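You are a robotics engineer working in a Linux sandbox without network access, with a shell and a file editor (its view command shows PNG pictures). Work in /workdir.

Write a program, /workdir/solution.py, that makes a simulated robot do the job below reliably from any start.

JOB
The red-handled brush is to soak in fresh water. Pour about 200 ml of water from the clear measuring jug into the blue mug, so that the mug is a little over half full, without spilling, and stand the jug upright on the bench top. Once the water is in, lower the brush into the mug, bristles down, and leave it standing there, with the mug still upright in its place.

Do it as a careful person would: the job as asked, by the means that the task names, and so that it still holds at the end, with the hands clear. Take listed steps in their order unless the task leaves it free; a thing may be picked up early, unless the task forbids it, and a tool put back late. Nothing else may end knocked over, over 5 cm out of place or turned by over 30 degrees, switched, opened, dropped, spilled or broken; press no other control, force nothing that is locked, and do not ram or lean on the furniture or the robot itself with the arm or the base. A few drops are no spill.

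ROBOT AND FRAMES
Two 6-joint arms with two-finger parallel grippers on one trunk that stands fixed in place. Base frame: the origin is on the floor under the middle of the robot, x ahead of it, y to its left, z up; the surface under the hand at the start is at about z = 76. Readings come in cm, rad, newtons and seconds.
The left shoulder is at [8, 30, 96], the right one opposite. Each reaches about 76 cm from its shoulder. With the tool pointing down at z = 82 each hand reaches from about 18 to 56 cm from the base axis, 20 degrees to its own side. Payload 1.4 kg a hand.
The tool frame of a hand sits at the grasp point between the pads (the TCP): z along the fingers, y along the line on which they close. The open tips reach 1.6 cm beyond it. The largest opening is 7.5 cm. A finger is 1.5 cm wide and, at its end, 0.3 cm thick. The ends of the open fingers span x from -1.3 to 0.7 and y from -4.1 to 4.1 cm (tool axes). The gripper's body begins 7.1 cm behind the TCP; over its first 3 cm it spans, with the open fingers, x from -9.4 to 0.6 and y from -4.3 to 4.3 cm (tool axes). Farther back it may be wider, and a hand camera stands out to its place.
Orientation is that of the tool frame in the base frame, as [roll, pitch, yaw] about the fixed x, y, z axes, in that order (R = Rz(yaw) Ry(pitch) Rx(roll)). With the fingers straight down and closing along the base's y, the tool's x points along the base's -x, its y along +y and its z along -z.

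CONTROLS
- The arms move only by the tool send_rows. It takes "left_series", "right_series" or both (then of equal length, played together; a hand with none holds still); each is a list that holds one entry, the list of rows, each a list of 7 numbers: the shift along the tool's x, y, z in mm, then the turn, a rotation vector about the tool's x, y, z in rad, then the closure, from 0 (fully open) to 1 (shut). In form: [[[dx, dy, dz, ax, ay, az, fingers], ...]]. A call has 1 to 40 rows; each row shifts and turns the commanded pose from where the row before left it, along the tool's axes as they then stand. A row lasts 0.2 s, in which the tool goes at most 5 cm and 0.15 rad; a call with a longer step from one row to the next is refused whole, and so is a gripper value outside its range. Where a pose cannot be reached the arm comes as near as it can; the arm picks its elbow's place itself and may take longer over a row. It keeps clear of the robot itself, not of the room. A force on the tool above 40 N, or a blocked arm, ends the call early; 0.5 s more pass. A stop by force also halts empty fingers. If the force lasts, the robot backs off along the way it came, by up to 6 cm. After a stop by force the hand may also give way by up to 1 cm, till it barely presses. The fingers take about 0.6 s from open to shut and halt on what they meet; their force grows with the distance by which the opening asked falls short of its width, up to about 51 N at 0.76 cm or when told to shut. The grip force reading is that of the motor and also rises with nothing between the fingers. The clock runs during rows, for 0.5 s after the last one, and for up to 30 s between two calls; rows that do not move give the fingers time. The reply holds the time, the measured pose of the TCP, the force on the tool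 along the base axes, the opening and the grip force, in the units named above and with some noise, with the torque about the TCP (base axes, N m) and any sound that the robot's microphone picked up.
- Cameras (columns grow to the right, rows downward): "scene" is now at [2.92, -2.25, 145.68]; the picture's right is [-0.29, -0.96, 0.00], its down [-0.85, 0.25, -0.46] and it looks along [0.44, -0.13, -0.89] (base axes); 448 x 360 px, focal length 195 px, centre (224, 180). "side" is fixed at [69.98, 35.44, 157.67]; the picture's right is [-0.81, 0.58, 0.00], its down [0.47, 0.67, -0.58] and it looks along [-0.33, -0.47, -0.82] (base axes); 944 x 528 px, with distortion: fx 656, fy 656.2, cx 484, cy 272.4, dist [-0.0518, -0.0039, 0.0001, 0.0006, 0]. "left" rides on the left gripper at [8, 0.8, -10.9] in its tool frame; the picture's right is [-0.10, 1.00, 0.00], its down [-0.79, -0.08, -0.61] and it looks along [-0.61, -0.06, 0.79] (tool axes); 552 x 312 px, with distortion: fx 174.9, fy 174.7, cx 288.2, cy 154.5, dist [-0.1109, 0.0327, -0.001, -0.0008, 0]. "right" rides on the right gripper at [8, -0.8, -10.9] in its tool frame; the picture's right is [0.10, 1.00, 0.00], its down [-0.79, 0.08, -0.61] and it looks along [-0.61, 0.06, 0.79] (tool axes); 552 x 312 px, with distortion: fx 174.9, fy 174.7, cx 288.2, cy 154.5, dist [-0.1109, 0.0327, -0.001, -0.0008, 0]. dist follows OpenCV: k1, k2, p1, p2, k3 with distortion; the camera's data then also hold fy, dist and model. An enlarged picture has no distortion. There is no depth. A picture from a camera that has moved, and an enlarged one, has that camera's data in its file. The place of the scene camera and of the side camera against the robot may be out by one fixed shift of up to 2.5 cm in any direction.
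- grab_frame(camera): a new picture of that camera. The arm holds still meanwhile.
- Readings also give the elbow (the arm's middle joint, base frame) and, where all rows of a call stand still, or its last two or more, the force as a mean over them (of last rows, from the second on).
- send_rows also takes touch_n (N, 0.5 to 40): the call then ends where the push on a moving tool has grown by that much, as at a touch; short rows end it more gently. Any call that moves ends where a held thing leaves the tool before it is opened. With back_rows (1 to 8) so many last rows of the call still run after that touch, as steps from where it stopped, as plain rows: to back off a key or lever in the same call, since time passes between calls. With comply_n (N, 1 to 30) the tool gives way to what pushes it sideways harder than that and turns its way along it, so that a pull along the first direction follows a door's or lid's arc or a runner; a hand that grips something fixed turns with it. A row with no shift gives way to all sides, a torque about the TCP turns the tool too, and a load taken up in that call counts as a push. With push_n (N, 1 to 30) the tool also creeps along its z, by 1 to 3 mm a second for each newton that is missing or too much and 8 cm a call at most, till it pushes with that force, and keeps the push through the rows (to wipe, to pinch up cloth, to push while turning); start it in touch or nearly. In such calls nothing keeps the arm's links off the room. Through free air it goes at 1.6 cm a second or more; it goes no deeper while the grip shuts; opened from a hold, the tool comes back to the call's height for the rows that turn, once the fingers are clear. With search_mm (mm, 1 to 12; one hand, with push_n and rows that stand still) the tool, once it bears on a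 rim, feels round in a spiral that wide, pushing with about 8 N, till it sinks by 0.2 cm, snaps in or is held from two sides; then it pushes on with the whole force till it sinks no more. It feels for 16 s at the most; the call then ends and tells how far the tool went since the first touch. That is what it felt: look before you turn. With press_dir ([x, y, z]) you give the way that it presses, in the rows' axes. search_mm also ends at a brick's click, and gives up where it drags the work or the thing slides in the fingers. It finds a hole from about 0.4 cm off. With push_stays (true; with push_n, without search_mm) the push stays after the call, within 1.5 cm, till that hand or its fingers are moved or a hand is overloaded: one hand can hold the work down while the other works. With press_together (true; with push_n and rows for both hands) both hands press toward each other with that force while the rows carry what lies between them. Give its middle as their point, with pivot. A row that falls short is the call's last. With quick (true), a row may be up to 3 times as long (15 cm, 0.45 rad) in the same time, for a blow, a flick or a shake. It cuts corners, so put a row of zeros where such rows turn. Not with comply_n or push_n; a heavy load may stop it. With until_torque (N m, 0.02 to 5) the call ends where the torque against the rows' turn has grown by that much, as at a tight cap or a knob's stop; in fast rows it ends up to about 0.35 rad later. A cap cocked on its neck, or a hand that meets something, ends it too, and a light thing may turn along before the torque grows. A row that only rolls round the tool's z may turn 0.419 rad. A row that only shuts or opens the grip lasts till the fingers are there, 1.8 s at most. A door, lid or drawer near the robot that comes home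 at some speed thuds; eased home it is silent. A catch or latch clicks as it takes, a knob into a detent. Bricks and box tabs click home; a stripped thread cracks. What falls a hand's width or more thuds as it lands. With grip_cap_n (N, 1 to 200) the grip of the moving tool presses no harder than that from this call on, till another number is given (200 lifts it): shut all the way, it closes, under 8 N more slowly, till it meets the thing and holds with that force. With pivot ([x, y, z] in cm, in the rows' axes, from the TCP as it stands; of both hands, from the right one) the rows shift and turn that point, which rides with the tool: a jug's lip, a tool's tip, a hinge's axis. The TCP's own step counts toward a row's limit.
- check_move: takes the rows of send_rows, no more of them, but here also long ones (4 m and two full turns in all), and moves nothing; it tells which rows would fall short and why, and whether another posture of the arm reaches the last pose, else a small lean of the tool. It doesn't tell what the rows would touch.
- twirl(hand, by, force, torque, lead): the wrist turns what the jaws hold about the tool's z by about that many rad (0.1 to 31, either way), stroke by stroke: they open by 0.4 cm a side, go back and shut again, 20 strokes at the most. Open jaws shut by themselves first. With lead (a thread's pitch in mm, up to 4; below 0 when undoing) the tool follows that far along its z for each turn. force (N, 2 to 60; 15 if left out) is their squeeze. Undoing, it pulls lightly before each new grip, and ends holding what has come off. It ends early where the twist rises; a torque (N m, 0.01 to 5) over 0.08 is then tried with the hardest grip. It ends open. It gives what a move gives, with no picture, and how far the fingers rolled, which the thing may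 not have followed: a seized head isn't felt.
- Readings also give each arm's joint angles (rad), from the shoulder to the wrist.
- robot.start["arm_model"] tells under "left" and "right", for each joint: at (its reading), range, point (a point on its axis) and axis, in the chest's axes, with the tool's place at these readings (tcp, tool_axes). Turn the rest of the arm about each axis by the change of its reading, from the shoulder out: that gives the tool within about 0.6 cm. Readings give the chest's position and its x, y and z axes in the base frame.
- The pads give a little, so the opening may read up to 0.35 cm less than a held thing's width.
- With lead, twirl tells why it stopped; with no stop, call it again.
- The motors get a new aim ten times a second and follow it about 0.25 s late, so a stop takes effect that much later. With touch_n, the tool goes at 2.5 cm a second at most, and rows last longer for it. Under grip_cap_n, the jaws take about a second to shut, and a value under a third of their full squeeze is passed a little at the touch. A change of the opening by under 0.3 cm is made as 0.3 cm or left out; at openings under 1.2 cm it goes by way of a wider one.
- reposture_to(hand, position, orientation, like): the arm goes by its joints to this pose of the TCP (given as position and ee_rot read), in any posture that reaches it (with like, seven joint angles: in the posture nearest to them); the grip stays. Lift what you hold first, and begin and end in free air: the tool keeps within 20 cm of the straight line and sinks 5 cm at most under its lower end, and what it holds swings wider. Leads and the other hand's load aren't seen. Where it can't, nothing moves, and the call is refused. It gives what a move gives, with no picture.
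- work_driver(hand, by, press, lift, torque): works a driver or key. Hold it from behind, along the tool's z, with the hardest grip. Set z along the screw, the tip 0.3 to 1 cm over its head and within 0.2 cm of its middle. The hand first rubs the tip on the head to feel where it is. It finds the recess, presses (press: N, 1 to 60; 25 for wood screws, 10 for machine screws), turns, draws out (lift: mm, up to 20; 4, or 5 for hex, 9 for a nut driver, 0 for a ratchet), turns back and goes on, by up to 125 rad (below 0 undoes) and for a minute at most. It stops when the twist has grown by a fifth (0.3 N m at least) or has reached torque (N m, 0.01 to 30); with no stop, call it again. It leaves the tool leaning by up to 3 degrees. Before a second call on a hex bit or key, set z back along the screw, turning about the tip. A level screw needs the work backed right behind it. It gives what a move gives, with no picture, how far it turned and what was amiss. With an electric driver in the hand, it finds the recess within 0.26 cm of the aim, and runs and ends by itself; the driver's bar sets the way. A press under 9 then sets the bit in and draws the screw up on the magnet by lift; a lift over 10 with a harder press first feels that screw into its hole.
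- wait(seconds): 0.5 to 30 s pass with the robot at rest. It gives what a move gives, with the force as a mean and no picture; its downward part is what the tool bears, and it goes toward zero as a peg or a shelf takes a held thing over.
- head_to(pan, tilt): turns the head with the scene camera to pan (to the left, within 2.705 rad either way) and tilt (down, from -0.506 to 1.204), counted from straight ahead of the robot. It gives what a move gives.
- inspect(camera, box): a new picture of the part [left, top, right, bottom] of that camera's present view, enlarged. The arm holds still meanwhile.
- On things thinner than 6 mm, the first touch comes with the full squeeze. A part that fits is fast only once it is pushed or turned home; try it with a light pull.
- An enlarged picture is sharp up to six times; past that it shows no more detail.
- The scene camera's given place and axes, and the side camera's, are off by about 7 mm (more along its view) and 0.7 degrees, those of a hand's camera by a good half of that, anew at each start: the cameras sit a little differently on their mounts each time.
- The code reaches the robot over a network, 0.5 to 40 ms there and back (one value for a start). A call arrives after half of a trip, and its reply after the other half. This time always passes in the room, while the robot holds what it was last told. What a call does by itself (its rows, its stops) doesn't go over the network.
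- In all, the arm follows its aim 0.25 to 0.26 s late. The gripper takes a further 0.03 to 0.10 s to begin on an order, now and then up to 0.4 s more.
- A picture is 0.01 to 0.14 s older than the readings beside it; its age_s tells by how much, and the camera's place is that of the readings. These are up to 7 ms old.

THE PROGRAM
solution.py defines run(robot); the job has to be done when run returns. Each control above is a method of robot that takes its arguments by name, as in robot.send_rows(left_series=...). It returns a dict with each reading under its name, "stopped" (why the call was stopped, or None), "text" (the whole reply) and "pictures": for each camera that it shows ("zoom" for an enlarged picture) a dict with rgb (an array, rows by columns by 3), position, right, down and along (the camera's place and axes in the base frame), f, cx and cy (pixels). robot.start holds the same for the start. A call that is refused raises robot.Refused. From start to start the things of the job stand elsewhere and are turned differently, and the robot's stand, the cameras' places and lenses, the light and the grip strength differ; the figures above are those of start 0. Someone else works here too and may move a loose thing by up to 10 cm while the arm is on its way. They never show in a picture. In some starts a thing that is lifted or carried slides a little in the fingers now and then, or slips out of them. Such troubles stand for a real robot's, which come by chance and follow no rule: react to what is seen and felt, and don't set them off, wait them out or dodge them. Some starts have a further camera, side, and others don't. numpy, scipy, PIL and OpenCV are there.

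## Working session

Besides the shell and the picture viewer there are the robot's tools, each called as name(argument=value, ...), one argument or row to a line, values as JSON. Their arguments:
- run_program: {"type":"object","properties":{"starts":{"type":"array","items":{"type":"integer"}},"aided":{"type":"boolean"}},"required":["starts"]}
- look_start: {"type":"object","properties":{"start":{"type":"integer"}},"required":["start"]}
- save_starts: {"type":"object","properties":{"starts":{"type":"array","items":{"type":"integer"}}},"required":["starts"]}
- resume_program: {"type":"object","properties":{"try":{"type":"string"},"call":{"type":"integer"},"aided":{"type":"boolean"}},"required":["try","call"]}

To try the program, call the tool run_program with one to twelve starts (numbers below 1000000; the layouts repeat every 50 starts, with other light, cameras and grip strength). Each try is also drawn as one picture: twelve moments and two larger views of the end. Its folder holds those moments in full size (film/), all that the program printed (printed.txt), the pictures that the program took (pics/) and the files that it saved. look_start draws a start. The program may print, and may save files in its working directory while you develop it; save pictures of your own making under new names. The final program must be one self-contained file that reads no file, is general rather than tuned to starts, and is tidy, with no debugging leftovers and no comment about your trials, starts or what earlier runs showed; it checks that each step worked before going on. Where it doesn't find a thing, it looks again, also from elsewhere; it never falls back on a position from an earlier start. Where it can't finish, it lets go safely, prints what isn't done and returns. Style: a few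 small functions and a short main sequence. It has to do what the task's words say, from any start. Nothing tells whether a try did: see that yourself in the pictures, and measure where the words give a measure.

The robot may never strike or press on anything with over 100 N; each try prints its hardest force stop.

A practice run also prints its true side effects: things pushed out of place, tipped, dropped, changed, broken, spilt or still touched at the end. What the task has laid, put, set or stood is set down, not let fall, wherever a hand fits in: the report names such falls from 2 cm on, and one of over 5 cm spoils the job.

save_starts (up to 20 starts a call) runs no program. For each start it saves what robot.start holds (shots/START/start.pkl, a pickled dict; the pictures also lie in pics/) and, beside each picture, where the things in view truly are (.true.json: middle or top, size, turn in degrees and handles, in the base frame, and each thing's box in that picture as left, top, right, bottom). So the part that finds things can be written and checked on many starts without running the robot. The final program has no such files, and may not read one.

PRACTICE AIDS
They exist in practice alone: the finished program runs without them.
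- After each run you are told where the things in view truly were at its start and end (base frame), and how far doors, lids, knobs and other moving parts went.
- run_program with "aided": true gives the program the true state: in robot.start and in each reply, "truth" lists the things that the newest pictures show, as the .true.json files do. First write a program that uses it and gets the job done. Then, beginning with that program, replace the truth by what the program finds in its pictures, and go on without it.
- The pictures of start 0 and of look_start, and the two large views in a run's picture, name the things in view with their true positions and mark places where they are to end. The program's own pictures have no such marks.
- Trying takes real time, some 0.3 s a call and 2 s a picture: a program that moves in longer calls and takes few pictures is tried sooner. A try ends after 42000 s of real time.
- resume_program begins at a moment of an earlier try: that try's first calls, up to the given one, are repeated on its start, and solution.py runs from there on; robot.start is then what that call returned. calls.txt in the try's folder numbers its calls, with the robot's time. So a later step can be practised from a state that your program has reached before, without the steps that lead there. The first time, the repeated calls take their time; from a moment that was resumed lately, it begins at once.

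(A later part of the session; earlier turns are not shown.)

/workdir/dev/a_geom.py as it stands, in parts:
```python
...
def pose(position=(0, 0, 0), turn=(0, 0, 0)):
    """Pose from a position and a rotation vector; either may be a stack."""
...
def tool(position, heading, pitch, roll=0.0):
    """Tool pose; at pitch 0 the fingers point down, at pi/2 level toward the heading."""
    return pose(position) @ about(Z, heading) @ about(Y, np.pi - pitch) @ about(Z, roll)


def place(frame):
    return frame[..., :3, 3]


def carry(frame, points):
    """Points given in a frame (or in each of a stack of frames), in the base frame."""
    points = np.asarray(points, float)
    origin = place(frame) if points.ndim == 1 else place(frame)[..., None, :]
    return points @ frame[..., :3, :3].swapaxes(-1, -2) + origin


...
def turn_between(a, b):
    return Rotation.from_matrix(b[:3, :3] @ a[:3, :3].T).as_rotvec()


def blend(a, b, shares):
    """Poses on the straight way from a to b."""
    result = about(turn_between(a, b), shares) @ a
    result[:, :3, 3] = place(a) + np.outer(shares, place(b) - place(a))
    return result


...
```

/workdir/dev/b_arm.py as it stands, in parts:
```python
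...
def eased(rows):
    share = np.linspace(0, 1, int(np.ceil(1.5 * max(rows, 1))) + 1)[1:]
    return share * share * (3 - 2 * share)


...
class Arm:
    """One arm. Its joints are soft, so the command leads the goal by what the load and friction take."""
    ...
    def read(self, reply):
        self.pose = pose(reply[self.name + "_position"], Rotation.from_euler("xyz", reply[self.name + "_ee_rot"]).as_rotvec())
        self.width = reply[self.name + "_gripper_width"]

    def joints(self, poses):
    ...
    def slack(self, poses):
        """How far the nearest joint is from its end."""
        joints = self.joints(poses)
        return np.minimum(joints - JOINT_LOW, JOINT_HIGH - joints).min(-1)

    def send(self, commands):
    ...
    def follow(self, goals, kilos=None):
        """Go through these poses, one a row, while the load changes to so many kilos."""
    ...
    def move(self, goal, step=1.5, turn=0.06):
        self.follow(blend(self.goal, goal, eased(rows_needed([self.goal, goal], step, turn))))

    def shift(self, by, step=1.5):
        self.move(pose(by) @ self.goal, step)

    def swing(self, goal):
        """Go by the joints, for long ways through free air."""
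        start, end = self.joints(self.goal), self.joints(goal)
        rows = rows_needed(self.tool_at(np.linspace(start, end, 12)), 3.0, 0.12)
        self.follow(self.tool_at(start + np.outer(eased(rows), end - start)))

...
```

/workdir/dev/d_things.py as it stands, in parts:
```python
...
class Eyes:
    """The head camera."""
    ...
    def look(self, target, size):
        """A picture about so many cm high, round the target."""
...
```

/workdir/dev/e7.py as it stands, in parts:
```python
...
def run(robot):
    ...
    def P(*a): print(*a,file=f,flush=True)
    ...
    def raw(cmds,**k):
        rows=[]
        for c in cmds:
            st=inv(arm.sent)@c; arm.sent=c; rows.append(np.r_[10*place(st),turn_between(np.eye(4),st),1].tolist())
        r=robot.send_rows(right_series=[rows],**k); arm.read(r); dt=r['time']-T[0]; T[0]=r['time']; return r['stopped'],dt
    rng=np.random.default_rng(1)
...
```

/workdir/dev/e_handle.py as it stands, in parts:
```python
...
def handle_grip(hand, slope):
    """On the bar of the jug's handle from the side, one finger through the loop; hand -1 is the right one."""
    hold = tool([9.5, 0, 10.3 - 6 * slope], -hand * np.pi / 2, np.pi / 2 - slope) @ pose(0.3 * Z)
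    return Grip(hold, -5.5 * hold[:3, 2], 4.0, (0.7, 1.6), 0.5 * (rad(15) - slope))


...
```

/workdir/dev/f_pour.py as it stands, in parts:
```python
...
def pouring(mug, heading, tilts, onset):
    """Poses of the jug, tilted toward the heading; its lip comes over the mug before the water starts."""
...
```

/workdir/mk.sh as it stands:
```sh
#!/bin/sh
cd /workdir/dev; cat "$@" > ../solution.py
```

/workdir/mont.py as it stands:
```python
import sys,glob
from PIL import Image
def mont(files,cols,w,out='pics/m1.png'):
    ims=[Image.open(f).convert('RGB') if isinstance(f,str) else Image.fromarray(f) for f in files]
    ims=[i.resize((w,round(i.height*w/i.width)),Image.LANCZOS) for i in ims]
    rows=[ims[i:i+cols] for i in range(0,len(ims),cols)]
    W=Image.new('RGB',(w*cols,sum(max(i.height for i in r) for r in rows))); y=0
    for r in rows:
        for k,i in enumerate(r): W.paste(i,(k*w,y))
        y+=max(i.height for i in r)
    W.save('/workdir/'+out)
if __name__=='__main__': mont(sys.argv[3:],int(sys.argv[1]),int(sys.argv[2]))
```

resume_program(
  try="014_start49",
  call=32,
)

```text
start 49: the program ran to its end; ended at 67 s after 7 calls; force stops 0; side effects: water jug is still touched; picture: runs/018_start49/film.png
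truly, at the start (base frame, cm): measuring jug middle [53.5, -20.3, 83.2], turned -70.0 degrees; mug middle [60.2, -1.8, 80.7], turned 104.0 degrees; wooden bench top top [68.0, 25.0, 76.0], turned -90.0 degrees; dusting brush middle [35.9, 12.0, 76.8], turned -113.0 degrees; insulating tape middle [54.0, -45.0, 76.9], turned -90.0 degrees; right bench drawer middle [45.4, -11.0, 63.6], slid to 0.0 (shut 0.0, open 34.0); white fan head middle [75.5, 44.0, 92.0], turned -152.0 degrees; white guard nut middle [75.5, 44.0, 84.6], turned -152.0 degrees; rear fan guard middle [75.5, 44.0, 80.9], turned -152.0 degrees; swing knob middle [71.5, 51.5, 95.5], slid to 0.0 (shut 0.0, open 0.8); motor shaft middle [75.5, 44.0, 80.6], turned to 0.0 degrees (shut 0.0, open 360.0); black speed dial middle [79.0, 26.5, 91.8], turned to 0.0 degrees (shut 0.0, open 135.0); left bench drawer middle [45.4, 61.0, 63.6], slid to 0.0 (shut 0.0, open 34.0); neck bracket middle [79.6, 36.3, 91.7], turned to -0.0 degrees (shut 0.0, open 35.0); round fan neck middle [82.3, 31.1, 91.8], turned -152.0 degrees; grey motor lead middle [81.0, 33.7, 100.9]
truly, at the end (base frame, cm): measuring jug middle [59.3, -13.8, 99.6], turned -60.0 degrees; mug middle [60.2, -1.8, 80.7], turned 104.0 degrees; wooden bench top top [68.0, 25.0, 76.0], turned -90.0 degrees; dusting brush middle [35.9, 12.0, 76.8], turned -113.0 degrees; insulating tape middle [54.0, -45.0, 76.9], turned -90.0 degrees; grey fan plug middle [83.7, 6.5, 77.0], turned -110.0 degrees
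truly, parts that move: right bench drawer slides from 0 (shut) to 340 (open) mm: 0 at the start, 0 to 0 on the way, 0 at the end; swing knob slides from 0 (shut) to 8 (open) mm: 0 at the start, 0 to 0 on the way, 0 at the end; motor shaft turns from 0 (shut) to 360 (open) degrees: 0 at the start, 0 to 0 on the way, 0 at the end; black speed dial turns from 0 (shut) to 135 (open) degrees: 0 at the start, 0 to 0 on the way, 0 at the end; left bench drawer slides from 0 (shut) to 340 (open) mm: 0 at the start, 0 to 0 on the way, 0 at the end; neck bracket turns from 0 (shut) to 35 (open) degrees: -0 at the start, -0 to -0 on the way, -0 at the end
```

```bash
cd /workdir && cat runs/018_start49/log.txt
```

```text
2 4 10 cmd [-0.1  0.1  0.1] lead0 7.0 went [-1.3 -0.5 -5.8] stopped in row 12 
```

```bash
cd /workdir && python - <<'E'
s=open('dev/e7.py').read()
i=s.index("    rng=np")
s=s[:i].replace("return r['stopped'],dt","T.append(r); return r['stopped'],dt")+'''    def back(h):
        for _ in range(4):
            p0=arm.pose
            st,_=raw(blend(arm.sent,h,eased(8)))
            if not st: return
            P('   back stopped'); arm.sent=pose([0,0,6])@arm.pose
    def test(name,shift,turn,n,tail=(),**k):
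        p0=arm.pose; c0=arm.sent
        cmds=[pose(np.array(shift)*i/n)@c0@pose(turn=np.array(turn)*i/n) for i in range(1,n+1)]
        cmds+=[cmds[-1]@t for t in tail]
        st,dt=raw(cmds,**k); r=T[-1]
        P(name,k,'lead0 %.1f/%.2f'%(norm(place(c0)-place(p0)),norm(turn_between(p0,c0))),'dt %.1f'%dt,'went',place(arm.pose)-place(p0),'F',r['right_wrist_force'],(st or 'ok')[:18])
        if len(T)<3 or st and not SEEN: P(r['text'][:700])
        if st: SEEN.append(1); arm.sent=p0; back(c0)
        return st
    SEEN=[]; O=[0,0,0]
    for rep in range(3):
        sg=(-1)**rep
        test('tiny',[0,0,.2*sg],O,10)
    for rep in range(3): test('tiny 3 rows',[0,0,.2*(-1)**rep],O,3)
    for rep in range(3): test('tiny 1 row',[0,0,.2*(-1)**rep],O,1)
    for rep in range(3): test('tiny touch',[0,0,.2*(-1)**rep],O,10,touch_n=40)
    for rep in range(3): test('tiny quick',[0,0,.2*(-1)**rep],O,10,quick=True)
    for rep in range(3): test('roll',O,[0,0,.03*(-1)**rep],3)
'''
open('dev/e7.py','w').write(s)
E
./mk.sh a_geom.py b_arm.py c_see.py d_things.py e_handle.py e7.py
```

```text
(no output)
```

resume_program(
  try="014_start49",
  call=32,
)

```text
start 49: the program ran to its end; ended at 105 s after 24 calls; force stops 0; side effects: water jug is still touched; picture: runs/019_start49/film.png
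truly, at the start (base frame, cm): measuring jug middle [53.5, -20.3, 83.2], turned -70.0 degrees; mug middle [60.2, -1.8, 80.7], turned 104.0 degrees; wooden bench top top [68.0, 25.0, 76.0], turned -90.0 degrees; dusting brush middle [35.9, 12.0, 76.8], turned -113.0 degrees; insulating tape middle [54.0, -45.0, 76.9], turned -90.0 degrees; right bench drawer middle [45.4, -11.0, 63.6], slid to 0.0 (shut 0.0, open 34.0); white fan head middle [75.5, 44.0, 92.0], turned -152.0 degrees; white guard nut middle [75.5, 44.0, 84.6], turned -152.0 degrees; rear fan guard middle [75.5, 44.0, 80.9], turned -152.0 degrees; swing knob middle [71.5, 51.5, 95.5], slid to 0.0 (shut 0.0, open 0.8); motor shaft middle [75.5, 44.0, 80.6], turned to 0.0 degrees (shut 0.0, open 360.0); black speed dial middle [79.0, 26.5, 91.8], turned to 0.0 degrees (shut 0.0, open 135.0); left bench drawer middle [45.4, 61.0, 63.6], slid to 0.0 (shut 0.0, open 34.0); neck bracket middle [79.6, 36.3, 91.7], turned to -0.0 degrees (shut 0.0, open 35.0); round fan neck middle [82.3, 31.1, 91.8], turned -152.0 degrees; grey motor lead middle [81.0, 33.7, 100.9]
truly, at the end (base frame, cm): measuring jug middle [60.1, -13.9, 97.2], turned -63.0 degrees; mug middle [60.2, -1.8, 80.7], turned 104.0 degrees; wooden bench top top [68.0, 25.0, 76.0], turned -90.0 degrees; dusting brush middle [35.9, 12.0, 76.8], turned -113.0 degrees; insulating tape middle [54.0, -45.0, 76.9], turned -90.0 degrees; grey fan plug middle [83.7, 6.5, 77.0], turned -110.0 degrees; right bench drawer middle [45.4, -11.0, 63.6], slid to 0.0 (shut 0.0, open 34.0)
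truly, parts that move: right bench drawer slides from 0 (shut) to 340 (open) mm: 0 at the start, 0 to 0 on the way, 0 at the end; swing knob slides from 0 (shut) to 8 (open) mm: 0 at the start, 0 to 0 on the way, 0 at the end; motor shaft turns from 0 (shut) to 360 (open) degrees: 0 at the start, 0 to 0 on the way, 0 at the end; black speed dial turns from 0 (shut) to 135 (open) degrees: 0 at the start, 0 to 0 on the way, 0 at the end; left bench drawer slides from 0 (shut) to 340 (open) mm: 0 at the start, 0 to 0 on the way, 0 at the end; neck bracket turns from 0 (shut) to 35 (open) degrees: -0 at the start, -0 to -0 on the way, -0 at the end
```

```bash
cd /workdir && cat runs/019_start49/log.txt
```

```text
tiny {} lead0 8.1/0.22 dt 2.6 went [0.  0.  0.2] F [0.0, -0.1, -9.6] ok
time: 61.5
left_position: [30.1, 35.96, 107.91]
left_ee_rot: [-3.14, 0.6, 3.136]
left_wrist_force: [0.4, -0.5, -1.0]
left_moment: [0.0, -0.07, -0.03]
left_gripper_width: 0.0
left_finger_force: 38.3
left_joint angles: [-0.316, -0.386, 0.0, 1.794, 1.157, 1.389, -0.269]
left_elbow: [-1.49, 27.5, 120.51]
right_position: [63.95, -19.18, 110.68]
right_ee_rot: [-2.22, 1.214, -1.894]
right_wrist_force: [0.0, -0.1, -9.6]
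right_moment: [-0.4, -0.27, -0.01]
right_gripper_width: 0.97
right_finger_force: 52.2
right_joint angles: [0.175, 0.353, 0.0, 1.494, -0.061, 1.452, -0.314]
right_elbow: [16.91, -28.1, 120.8]
right joints allow a turn about the tool's z of: [2.269, -1.745]
chest position: [0.02, 0.02,
tiny {} lead0 8.0/0.22 dt 3.0 went [-1.3 -0.4 -5.8] F [0.3, 0.2, -4.1] stopped in row 10 
time: 64.5
left_position: [30.11, 35.94, 107.91]
left_ee_rot: [-3.14, 0.6, 3.135]
left_wrist_force: [0.1, -0.4, 0.3]
left_moment: [0.01, 0.02, 0.01]
left_gripper_width: 0.0
left_finger_force: 38.9
left_joint angles: [-0.316, -0.386, 0.0, 1.794, 1.157, 1.389, -0.269]
left_elbow: [-1.49, 27.5, 120.51]
right_position: [62.64, -19.61, 104.92]
right_ee_rot: [-2.529, 1.077, -2.175]
right_wrist_force: [0.3, 0.2, -4.1]
right_moment: [-0.33, -0.43, 0.07]
right_gripper_width: 0.97
right_finger_force: 51.5
right_joint angles: [0.176, 0.384, 0.0, 1.52, 0.066, 1.461, -0.346]
right_elbow: [17.71, -27.9, 120.5]
right joints allow a turn about the tool's z of: [2.269, -1.745]
chest position: [0.03, 0.01, 95
   back stopped
   back stopped
   back stopped
   back stopped
tiny {} lead0 6.0/0.00 dt 2.5 went [ 0. -0.  0.] F [0.2, -0.4, -5.8] ok
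tiny 3 rows {} lead0 6.2/0.00 dt 1.2 went [ 0. -0.  0.] F [-0.5, 0.8, -5.6] ok
tiny 3 rows {} lead0 6.4/0.00 dt 1.1 went [ 0. -0. -0.] F [-0.3, 0.0, -5.2] ok
tiny 3 rows {} lead0 6.2/0.00 dt 1.1 went [0. 0. 0.] F [0.3, 0.7, -6.6] ok
tiny 1 row {} lead0 6.4/0.00 dt 0.7 went [0. 0. 0.] F [-1.0, -0.8, -6.6] ok
tiny 1 row {} lead0 6.6/0.00 dt 0.8 went [ 0. -0. -0.] F [0.3, 1.0, -5.8] ok
tiny 1 row {} lead0 6.4/0.00 dt 0.7 went [0. 0. 0.] F [1.5, 0.3, -6.3] ok
tiny touch {'touch_n': 40} lead0 6.6/0.00 dt 2.5 went [-0.  -0.1  0. ] F [1.7, 0.5, -7.5] ok
tiny touch {'touch_n': 40} lead0 6.8/0.00 dt 2.6 went [ 0.  0. -0.] F [-0.5, 0.5, -7.3] ok
tiny touch {'touch_n': 40} lead0 6.6/0.00 dt 2.5 went [ 0. -0.  0.] F [-0.3, -0.3, -7.1] ok
tiny quick {'quick': True} lead0 6.7/0.00 dt 2.5 went [-0.  -0.  -0.1] F [-1.0, 0.9, -7.5] ok
tiny quick {'quick': True} lead0 7.0/0.01 dt 2.6 went [0. 0. 0.] F [1.6, 0.7, -7.2] ok
tiny quick {'quick': True} lead0 6.8/0.01 dt 2.5 went [ 0.  -0.1  0. ] F [-1.1, 0.5, -8.3] ok
roll {} lead0 7.0/0.01 dt 1.1 went [-0. -0. -0.] F [-1.9, 0.8, -10.5] ok
roll {} lead0 7.1/0.01 dt 1.1 went [-0.1 -0.1 -0.2] F [0.1, -0.4, -7.8] ok
roll {} lead0 7.2/0.02 dt 1.4 went [-0.   0.1  0. ] F [6.6, 0.9, -8.3] ok
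```

```bash
cd /workdir && python - <<'E'
s=open('dev/e7.py').read()
i=s.index("    def back(h):")
s=s[:i]+'''    rng=np.random.default_rng(2)
    def back():
        for n in (6,10,4,8,12):
            g=arm.sent; st,dt=raw(blend(arm.sent,home,np.arange(1,n+1)/n))
            P('   back',n,'dt %.1f'%dt,'lead %.1f'%norm(place(home)-place(arm.pose)),(st or 'ok')[:18])
            if not st: return
            arm.sent=rest
    rest=arm.pose
    def series(name,N,tail=0,rows=(3,5,8),**k):
        out=[]
        for i in range(N):
            n=int(rng.choice(rows)); c0=arm.sent; p0=arm.pose
            tgt=pose(rng.normal(size=3)*.15)@home@pose(turn=[0,0,tail*(-1)**i])
            cmds=list(blend(c0,tgt,np.arange(1,n+1)/n))
            if tail: cmds=[c@pose(turn=[0,0,0]) for c in blend(c0,tgt@pose(turn=[0,0,-2*tail*(-1)**i]),np.arange(1,n+1)/n)]+[tgt]
            st,dt=raw(cmds,**k); out.append('%d:%.1f:%.1f'%(len(cmds),dt-.2*len(cmds),norm(place(tgt)-place(arm.pose))))
            if st: break
        P(name,k,(st or 'passed')[:18],' '.join(out))
        if st: arm.sent=p0; back()
    series('roll tail',10,tail=.015)
    series('touch',8,touch_n=40)
    series('quick',8,quick=True)
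    series('comply',8,comply_n=30)
    series('torque',8,until_torque=5)
    series('one row',10,rows=(1,))
    series('plain',8)
'''
open('dev/e7.py','w').write(s)
E
./mk.sh a_geom.py b_arm.py c_see.py d_things.py e_handle.py e7.py
```

```text
(no output)
```

resume_program(
  try="014_start49",
  call=32,
)

```text
start 49: the program ran to its end; ended at 112 s after 34 calls; force stops 0; side effects: water jug is still touched; picture: runs/020_start49/film.png
truly, at the start (base frame, cm): measuring jug middle [53.5, -20.3, 83.2], turned -70.0 degrees; mug middle [60.2, -1.8, 80.7], turned 104.0 degrees; wooden bench top top [68.0, 25.0, 76.0], turned -90.0 degrees; dusting brush middle [35.9, 12.0, 76.8], turned -113.0 degrees; insulating tape middle [54.0, -45.0, 76.9], turned -90.0 degrees; right bench drawer middle [45.4, -11.0, 63.6], slid to 0.0 (shut 0.0, open 34.0); white fan head middle [75.5, 44.0, 92.0], turned -152.0 degrees; white guard nut middle [75.5, 44.0, 84.6], turned -152.0 degrees; rear fan guard middle [75.5, 44.0, 80.9], turned -152.0 degrees; swing knob middle [71.5, 51.5, 95.5], slid to 0.0 (shut 0.0, open 0.8); motor shaft middle [75.5, 44.0, 80.6], turned to 0.0 degrees (shut 0.0, open 360.0); black speed dial middle [79.0, 26.5, 91.8], turned to 0.0 degrees (shut 0.0, open 135.0); left bench drawer middle [45.4, 61.0, 63.6], slid to 0.0 (shut 0.0, open 34.0); neck bracket middle [79.6, 36.3, 91.7], turned to -0.0 degrees (shut 0.0, open 35.0); round fan neck middle [82.3, 31.1, 91.8], turned -152.0 degrees; grey motor lead middle [81.0, 33.7, 100.9]
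truly, at the end (base frame, cm): measuring jug middle [62.2, -13.3, 103.3], turned -64.0 degrees; mug middle [60.2, -1.8, 80.7], turned 104.0 degrees; wooden bench top top [68.0, 25.0, 76.0], turned -90.0 degrees; dusting brush middle [35.9, 12.0, 76.8], turned -113.0 degrees; insulating tape middle [54.0, -45.0, 76.9], turned -90.0 degrees
truly, parts that move: right bench drawer slides from 0 (shut) to 340 (open) mm: 0 at the start, 0 to 0 on the way, 0 at the end; swing knob slides from 0 (shut) to 8 (open) mm: 0 at the start, 0 to 0 on the way, 0 at the end; motor shaft turns from 0 (shut) to 360 (open) degrees: 0 at the start, 0 to 0 on the way, 0 at the end; black speed dial turns from 0 (shut) to 135 (open) degrees: 0 at the start, 0 to 0 on the way, 0 at the end; left bench drawer slides from 0 (shut) to 340 (open) mm: 0 at the start, 0 to 0 on the way, 0 at the end; neck bracket turns from 0 (shut) to 35 (open) degrees: -0 at the start, -0 to -0 on the way, -0 at the end
```

```bash
cd /workdir && cat runs/020_start49/log.txt
```

```text
roll tail {} stopped in row 6 ( 9:0.6:7.4 4:0.5:7.5 9:0.5:7.6 4:0.5:7.3 9:0.8:7.3 6:1.0:13.2
   back 6 dt 2.3 lead 14.8 stopped in row 6 (
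   back 10 dt 2.5 lead 10.3 ok
touch {'touch_n': 40} stopped in row 5 ( 5:1.0:15.3
   back 6 dt 1.7 lead 9.4 ok
quick {'quick': True} stopped in row 5 ( 5:1.1:14.8
   back 6 dt 1.7 lead 9.1 ok
comply {'comply_n': 30} stopped in row 8 ( 8:1.0:14.6
   back 6 dt 2.3 lead 14.9 stopped in row 6 (
   back 10 dt 2.5 lead 10.0 ok
torque {'until_torque': 5} stopped in row 5 ( 3:0.5:9.9 5:1.0:15.3
   back 6 dt 1.8 lead 9.2 ok
one row {} stopped in row 1 ( 1:0.5:9.1 1:0.5:8.6 1:0.6:8.7 1:0.5:8.5 1:0.5:8.4 1:0.6:8.6 1:0.5:8.0 1:0.5:8.2 1:1.1:13.8
   back 6 dt 1.9 lead 9.1 ok
plain {} stopped in row 5 ( 5:0.5:8.4 5:0.5:8.2 5:1.1:13.9
   back 6 dt 1.8 lead 9.3 ok
```

```bash
cd /workdir && cat > dev/e7.py <<'E'
np.set_printoptions(precision=1,suppress=True,linewidth=200)
def run(robot):
    f=open('log.txt','w')
    def P(*a): print(*a,file=f,flush=True)
    arm=Arm(robot,'right'); arm.closure=1.0
    arm.kilos=0.66; hold=handle_grip(-1,rad(15)).hold; arm.load_point=carry(inv(hold),4.3*Z)
    keep=[]; s=arm.send; arm.send=lambda c:keep.append(c[-1]); arm.follow([arm.goal]); arm.send=s; arm.sent=keep[0]
    def desc(a): return 'lead %.1f/%.3f'%(norm(place(a.sent)-place(a.pose)),norm(turn_between(a.pose,a.sent)))+' dq %s'%((a.joints(a.sent)-a.joints(a.pose))*100)
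    def tiny(a,n=4):
        for i in range(n):
            a.send(blend(a.sent,pose([0,0,.1*(-1)**(i+1)])@a.sent,np.arange(1,7)/6))
    try:
        first=True
        for yaw in (75,60,50,40,30,20,10,0):
            g=tool([52,-14,100],rad(19+yaw),rad(75))
            if first: arm.move(pose([0,0,8])@arm.goal); first=False
            arm.move(pose([0,0,-2])@g); arm.move(g); d=desc(arm)+' q5 %.2f'%arm.joints(arm.pose)[4]; P(yaw,d); tiny(arm); P('   ok')
    except Trouble as t: P(t)
    L=Arm(robot,'left'); L.closure=1.0
    try:
        L.swing(tool([45,22,90],0,0)); L.move(tool([45,22,77.5],0,0))
        for k in range(12):
            L.shift([0,0,-1]); P('press',desc(L)); tiny(L,2)
    except Trouble as t: P(t)
E
./mk.sh a_geom.py b_arm.py c_see.py d_things.py e_handle.py e7.py
```

```text
(no output)
```

resume_program(
  try="014_start49",
  call=29,
)

```text
start 49: the program ran to its end; ended at 175 s after 79 calls; force stops 0; side effects: water jug is still touched; picture: runs/021_start49/film.png
truly, at the start (base frame, cm): measuring jug middle [53.5, -20.3, 83.2], turned -70.0 degrees; mug middle [60.2, -1.8, 80.7], turned 104.0 degrees; wooden bench top top [68.0, 25.0, 76.0], turned -90.0 degrees; dusting brush middle [35.9, 12.0, 76.8], turned -113.0 degrees; insulating tape middle [54.0, -45.0, 76.9], turned -90.0 degrees; right bench drawer middle [45.4, -11.0, 63.6], slid to 0.0 (shut 0.0, open 34.0); white fan head middle [75.5, 44.0, 92.0], turned -152.0 degrees; white guard nut middle [75.5, 44.0, 84.6], turned -152.0 degrees; rear fan guard middle [75.5, 44.0, 80.9], turned -152.0 degrees; swing knob middle [71.5, 51.5, 95.5], slid to 0.0 (shut 0.0, open 0.8); motor shaft middle [75.5, 44.0, 80.6], turned to 0.0 degrees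 (shut 0.0, open 360.0); black speed dial middle [79.0, 26.5, 91.8], turned to 0.0 degrees (shut 0.0, open 135.0); left bench drawer middle [45.4, 61.0, 63.6], slid to 0.0 (shut 0.0, open 34.0); neck bracket middle [79.6, 36.3, 91.7], turned to -0.0 degrees (shut 0.0, open 35.0); round fan neck middle [82.3, 31.1, 91.8], turned -152.0 degrees; grey motor lead middle [81.0, 33.7, 100.9]
truly, at the end (base frame, cm): measuring jug middle [46.6, -8.4, 90.6], turned -64.0 degrees; mug middle [60.2, -1.8, 80.7], turned 104.0 degrees; wooden bench top top [68.0, 25.0, 76.0], turned -90.0 degrees; dusting brush middle [35.0, 4.6, 76.8], turned -111.0 degrees; right bench drawer middle [45.4, -11.0, 63.6], slid to 0.0 (shut 0.0, open 34.0); insulating tape middle [54.0, -45.0, 76.9], turned -90.0 degrees; black speed dial middle [79.0, 26.5, 91.8], turned to 0.0 degrees (shut 0.0, open 135.0); rear fan guard middle [75.5, 44.0, 80.9], turned -152.0 degrees; neck bracket middle [79.6, 36.3, 91.7], turned to -0.0 degrees (shut 0.0, open 35.0); white fan head middle [75.5, 44.0, 92.0], turned -152.0 degrees; left bench drawer middle [45.4, 61.0, 63.6], slid to 0.0 (shut 0.0, open 34.0); round fan neck middle [82.3, 31.1, 91.8], turned -152.0 degrees; grey fan plug middle [83.7, 6.5, 77.0], turned -110.0 degrees; white neck cover middle [87.0, 22.4, 91.8], turned -152.0 degrees; swing knob middle [71.5, 51.5, 95.5], slid to 0.0 (shut 0.0, open 0.8); grey motor lead middle [81.0, 33.7, 100.9]
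truly, parts that move: right bench drawer slides from 0 (shut) to 340 (open) mm: 0 at the start, 0 to 0 on the way, 0 at the end; swing knob slides from 0 (shut) to 8 (open) mm: 0 at the start, 0 to 0 on the way, 0 at the end; motor shaft turns from 0 (shut) to 360 (open) degrees: 0 at the start, 0 to 0 on the way, 0 at the end; black speed dial turns from 0 (shut) to 135 (open) degrees: 0 at the start, 0 to 0 on the way, 0 at the end; left bench drawer slides from 0 (shut) to 340 (open) mm: 0 at the start, 0 to 0 on the way, 0 at the end; neck bracket turns from 0 (shut) to 35 (open) degrees: -0 at the start, -0 to -0 on the way, -0 at the end
```

```bash
cd /workdir && cat runs/021_start49/log.txt
```

```text
75 lead 3.2/0.115 dq [  0.1   3.1 -11.4  12.7  10.8  -0.4] q5 1.29
   ok
60 lead 3.7/0.085 dq [ 0.2 -2.9 -4.4  1.5  8.2  5.8] q5 1.23
   ok
50 lead 3.8/0.083 dq [ 0.1 -3.8 -2.9 -4.2  6.4  7.7] q5 1.08
   ok
40 lead 4.3/0.104 dq [-0.  -3.2 -3.9 -6.6  5.1  7.1] q5 0.90
   ok
30 lead 5.1/0.127 dq [ 0.  -3.6 -4.6 -7.1  4.   6.6] q5 0.69
   ok
20 lead 6.2/0.168 dq [-0.1 -3.7 -5.  -9.9  3.4  6.9] q5 0.47
   ok
10 lead 7.1/0.206 dq [  0.   -3.8  -5.5 -11.7   2.4   6.9] q5 0.24
   ok
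0 lead 8.0/0.246 dq [ -0.2  -4.7  -5.2 -13.6   2.1   6.9] q5 -0.01
   ok
press lead 1.1/0.014 dq [-0.7  2.3  0.7 -1.7  0.  -0.1]
press lead 2.1/0.014 dq [-0.7  4.3  1.3 -4.2  0.  -0.1]
press lead 3.0/0.013 dq [-0.7  6.   2.2 -7.1  0.1 -0.2]
press lead 4.0/0.013 dq [-0.7  8.2  2.5 -9.5  0.1 -0.2]
press lead 4.9/0.011 dq [ -0.8  10.3   2.8 -12.1   0.1  -0.2]
press lead 5.8/0.008 dq [ -0.9  11.9   3.8 -15.3   0.1  -0.1]
press lead 6.8/0.007 dq [ -0.8  13.6   4.8 -18.7   0.2  -0.2]
press lead 7.6/0.012 dq [ -0.8  15.4   5.  -21.3   0.3  -0.2]
press lead 8.3/0.022 dq [ -0.9  16.7   5.3 -24.1   0.4  -0.1]
the left arm stopped short: stopped in row 2 (left hand): the arm was blocked (hand on something outside); the commanded pose is now the measured one
```

```bash
cd /workdir && cat > dev/e7.py <<'E'
np.set_printoptions(precision=1,suppress=True,linewidth=200)
import pickle
def run(robot):
    f=open('log.txt','w')
    def P(*a): print(*a,file=f,flush=True)
    arm=Arm(robot,'right'); arm.closure=1.0; L=Arm(robot,'left')
    arm.kilos=0.66; hold=handle_grip(-1,rad(15)).hold; arm.load_point=carry(inv(hold),4.3*Z)
    keep=[]; s=arm.send; arm.send=lambda c:keep.append(c[-1]); arm.follow([arm.goal]); arm.send=s; arm.sent=pose([0,0,-.7])@keep[0]
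    def desc(a): return 'lead %.1f/%.3f'%(norm(place(a.sent)-place(a.pose)),norm(turn_between(a.pose,a.sent)))+' dq %s'%((a.joints(a.sent)-a.joints(a.pose))*100)
    eyes=Eyes(robot); eyes.offset=np.array([-1.5,-.6,-.1]); mug=pose([60.5,-3.6,76],rad(105)*Z)
    arm.move(pose([0,0,12])@arm.goal)
    for k,h in enumerate((100,85,70,55)):
        J=pose([0,0,1.5])@pouring(mug,rad(h),rad(30),rad(39))
        arm.swing(J@hold); P(h,desc(arm),'q',arm.joints(arm.pose),'slack %.2f'%arm.slack(arm.goal))
        eyes.look(carry(mug,13*Z),36)
        b,el,d=rad([(-70,55,32),(-50,55,32),(-80,45,32),(-60,65,30)][k][:2]).tolist()+[32]
        t=carry(mug,13*Z); ray=np.array([cos(b)*cos(el),sin(b)*cos(el),-sin(el)])
        G=tool([0,0,0],b,np.pi/2-el+rad(15)); G[:3,3]=t-d*ray-G[:3,:3]@[8,.8,-10.9]
        P('  left',place(G),'slack %.2f'%L.slack(G)); L.swing(G)
        robot.grab_frame(camera='left'); robot.inspect(camera='left',box=[150,10,426,166])
E
./mk.sh a_geom.py b_arm.py c_see.py d_things.py e_handle.py f_pour.py e7.py
```

```text
(no output)
```

resume_program(
  try="014_start49",
  call=29,
)

```text
start 49: the program ran to its end; ended at 65 s after 23 calls; force stops 0; side effects: water jug tipped; water jug is still touched; picture: runs/022_start49/film.png
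truly, at the start (base frame, cm): measuring jug middle [53.5, -20.3, 83.2], turned -70.0 degrees; mug middle [60.2, -1.8, 80.7], turned 104.0 degrees; wooden bench top top [68.0, 25.0, 76.0], turned -90.0 degrees; dusting brush middle [35.9, 12.0, 76.8], turned -113.0 degrees; insulating tape middle [54.0, -45.0, 76.9], turned -90.0 degrees; right bench drawer middle [45.4, -11.0, 63.6], slid to 0.0 (shut 0.0, open 34.0); white fan head middle [75.5, 44.0, 92.0], turned -152.0 degrees; white guard nut middle [75.5, 44.0, 84.6], turned -152.0 degrees; rear fan guard middle [75.5, 44.0, 80.9], turned -152.0 degrees; swing knob middle [71.5, 51.5, 95.5], slid to 0.0 (shut 0.0, open 0.8); motor shaft middle [75.5, 44.0, 80.6], turned to 0.0 degrees (shut 0.0, open 360.0); black speed dial middle [79.0, 26.5, 91.8], turned to 0.0 degrees (shut 0.0, open 135.0); left bench drawer middle [45.4, 61.0, 63.6], slid to 0.0 (shut 0.0, open 34.0); neck bracket middle [79.6, 36.3, 91.7], turned to -0.0 degrees (shut 0.0, open 35.0); round fan neck middle [82.3, 31.1, 91.8], turned -152.0 degrees; grey motor lead middle [81.0, 33.7, 100.9]
truly, at the end (base frame, cm): measuring jug middle [53.2, -14.2, 93.0], turned -122.0 degrees; mug middle [60.2, -1.8, 80.7], turned 104.0 degrees; wooden bench top top [68.0, 25.0, 76.0], turned -90.0 degrees; dusting brush middle [35.9, 12.0, 76.8], turned -113.0 degrees; insulating tape middle [54.0, -45.0, 76.9], turned -90.0 degrees; right bench drawer middle [45.4, -11.0, 63.6], slid to 0.0 (shut 0.0, open 34.0); black speed dial middle [79.0, 26.5, 91.8], turned to 0.0 degrees (shut 0.0, open 135.0); grey fan plug middle [83.7, 6.5, 77.0], turned -110.0 degrees; white neck cover middle [87.0, 22.4, 91.8], turned -152.0 degrees; round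 fan neck middle [82.3, 31.1, 91.8], turned -152.0 degrees; grey motor lead middle [81.0, 33.7, 100.9]; cross-head pivot bolt middle [80.9, 34.0, 91.8], turned 11.0 degrees; neck bracket middle [79.6, 36.3, 91.7], turned to -0.0 degrees (shut 0.0, open 35.0)
truly, parts that move: right bench drawer slides from 0 (shut) to 340 (open) mm: 0 at the start, 0 to 0 on the way, 0 at the end; swing knob slides from 0 (shut) to 8 (open) mm: 0 at the start, 0 to 0 on the way, 0 at the end; motor shaft turns from 0 (shut) to 360 (open) degrees: 0 at the start, 0 to 0 on the way, 0 at the end; black speed dial turns from 0 (shut) to 135 (open) degrees: 0 at the start, 0 to 0 on the way, 0 at the end; left bench drawer slides from 0 (shut) to 340 (open) mm: 0 at the start, 0 to 0 on the way, 0 at the end; neck bracket turns from 0 (shut) to 35 (open) degrees: -0 at the start, -0 to -0 on the way, -0 at the end
```

```bash
cd /workdir && cat runs/022_start49/log.txt; ls runs/022_start49/pics/*.png | tail -14 | xargs -n1 basename | xargs; python mont.py 3 560 $(ls runs/022_start49/pics/*.png | tail -12)
```

```text
100 lead 6.6/0.227 dq [  0.2  -1.2  -4.4 -16.4  -0.1   2.7] q [ 0.2  0.5  1.8 -0.5 -0.2 -0.5] slack 1.00
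  left [ 58.1   0.7 114.3] slack -0.18
85 lead 6.0/0.237 dq [  0.1  -4.   -1.8 -15.7  -1.3   3.7] q [ 0.3  0.4  1.9 -0.5 -0.5 -0.4] slack 0.97
  left [ 56.8  -0.4 114.3] slack -0.18
70 lead 4.4/0.203 dq [  0.1  -3.9  -2.7 -10.   -2.4   4.3] q [ 0.5  0.4  2.  -0.4 -0.9 -0.3] slack 0.60
  left [ 58.1   5.3 113.1] slack -0.18
55 lead 2.8/0.173 dq [-0.1 -1.5 -3.2 -7.6 -5.5  4.2] q [ 0.6  0.4  1.8  0.2 -1.3  0.2] slack 0.27
  left [ 59.6  -3.7 114.8] slack -0.18
039_scene.png 042_zoom.png 045_left.png 046_zoom.png 048_zoom.png 050_left.png 051_zoom.png 053_zoom.png 056_left.png 057_zoom.png 059_zoom.png 061_left.png 062_zoom.png
```

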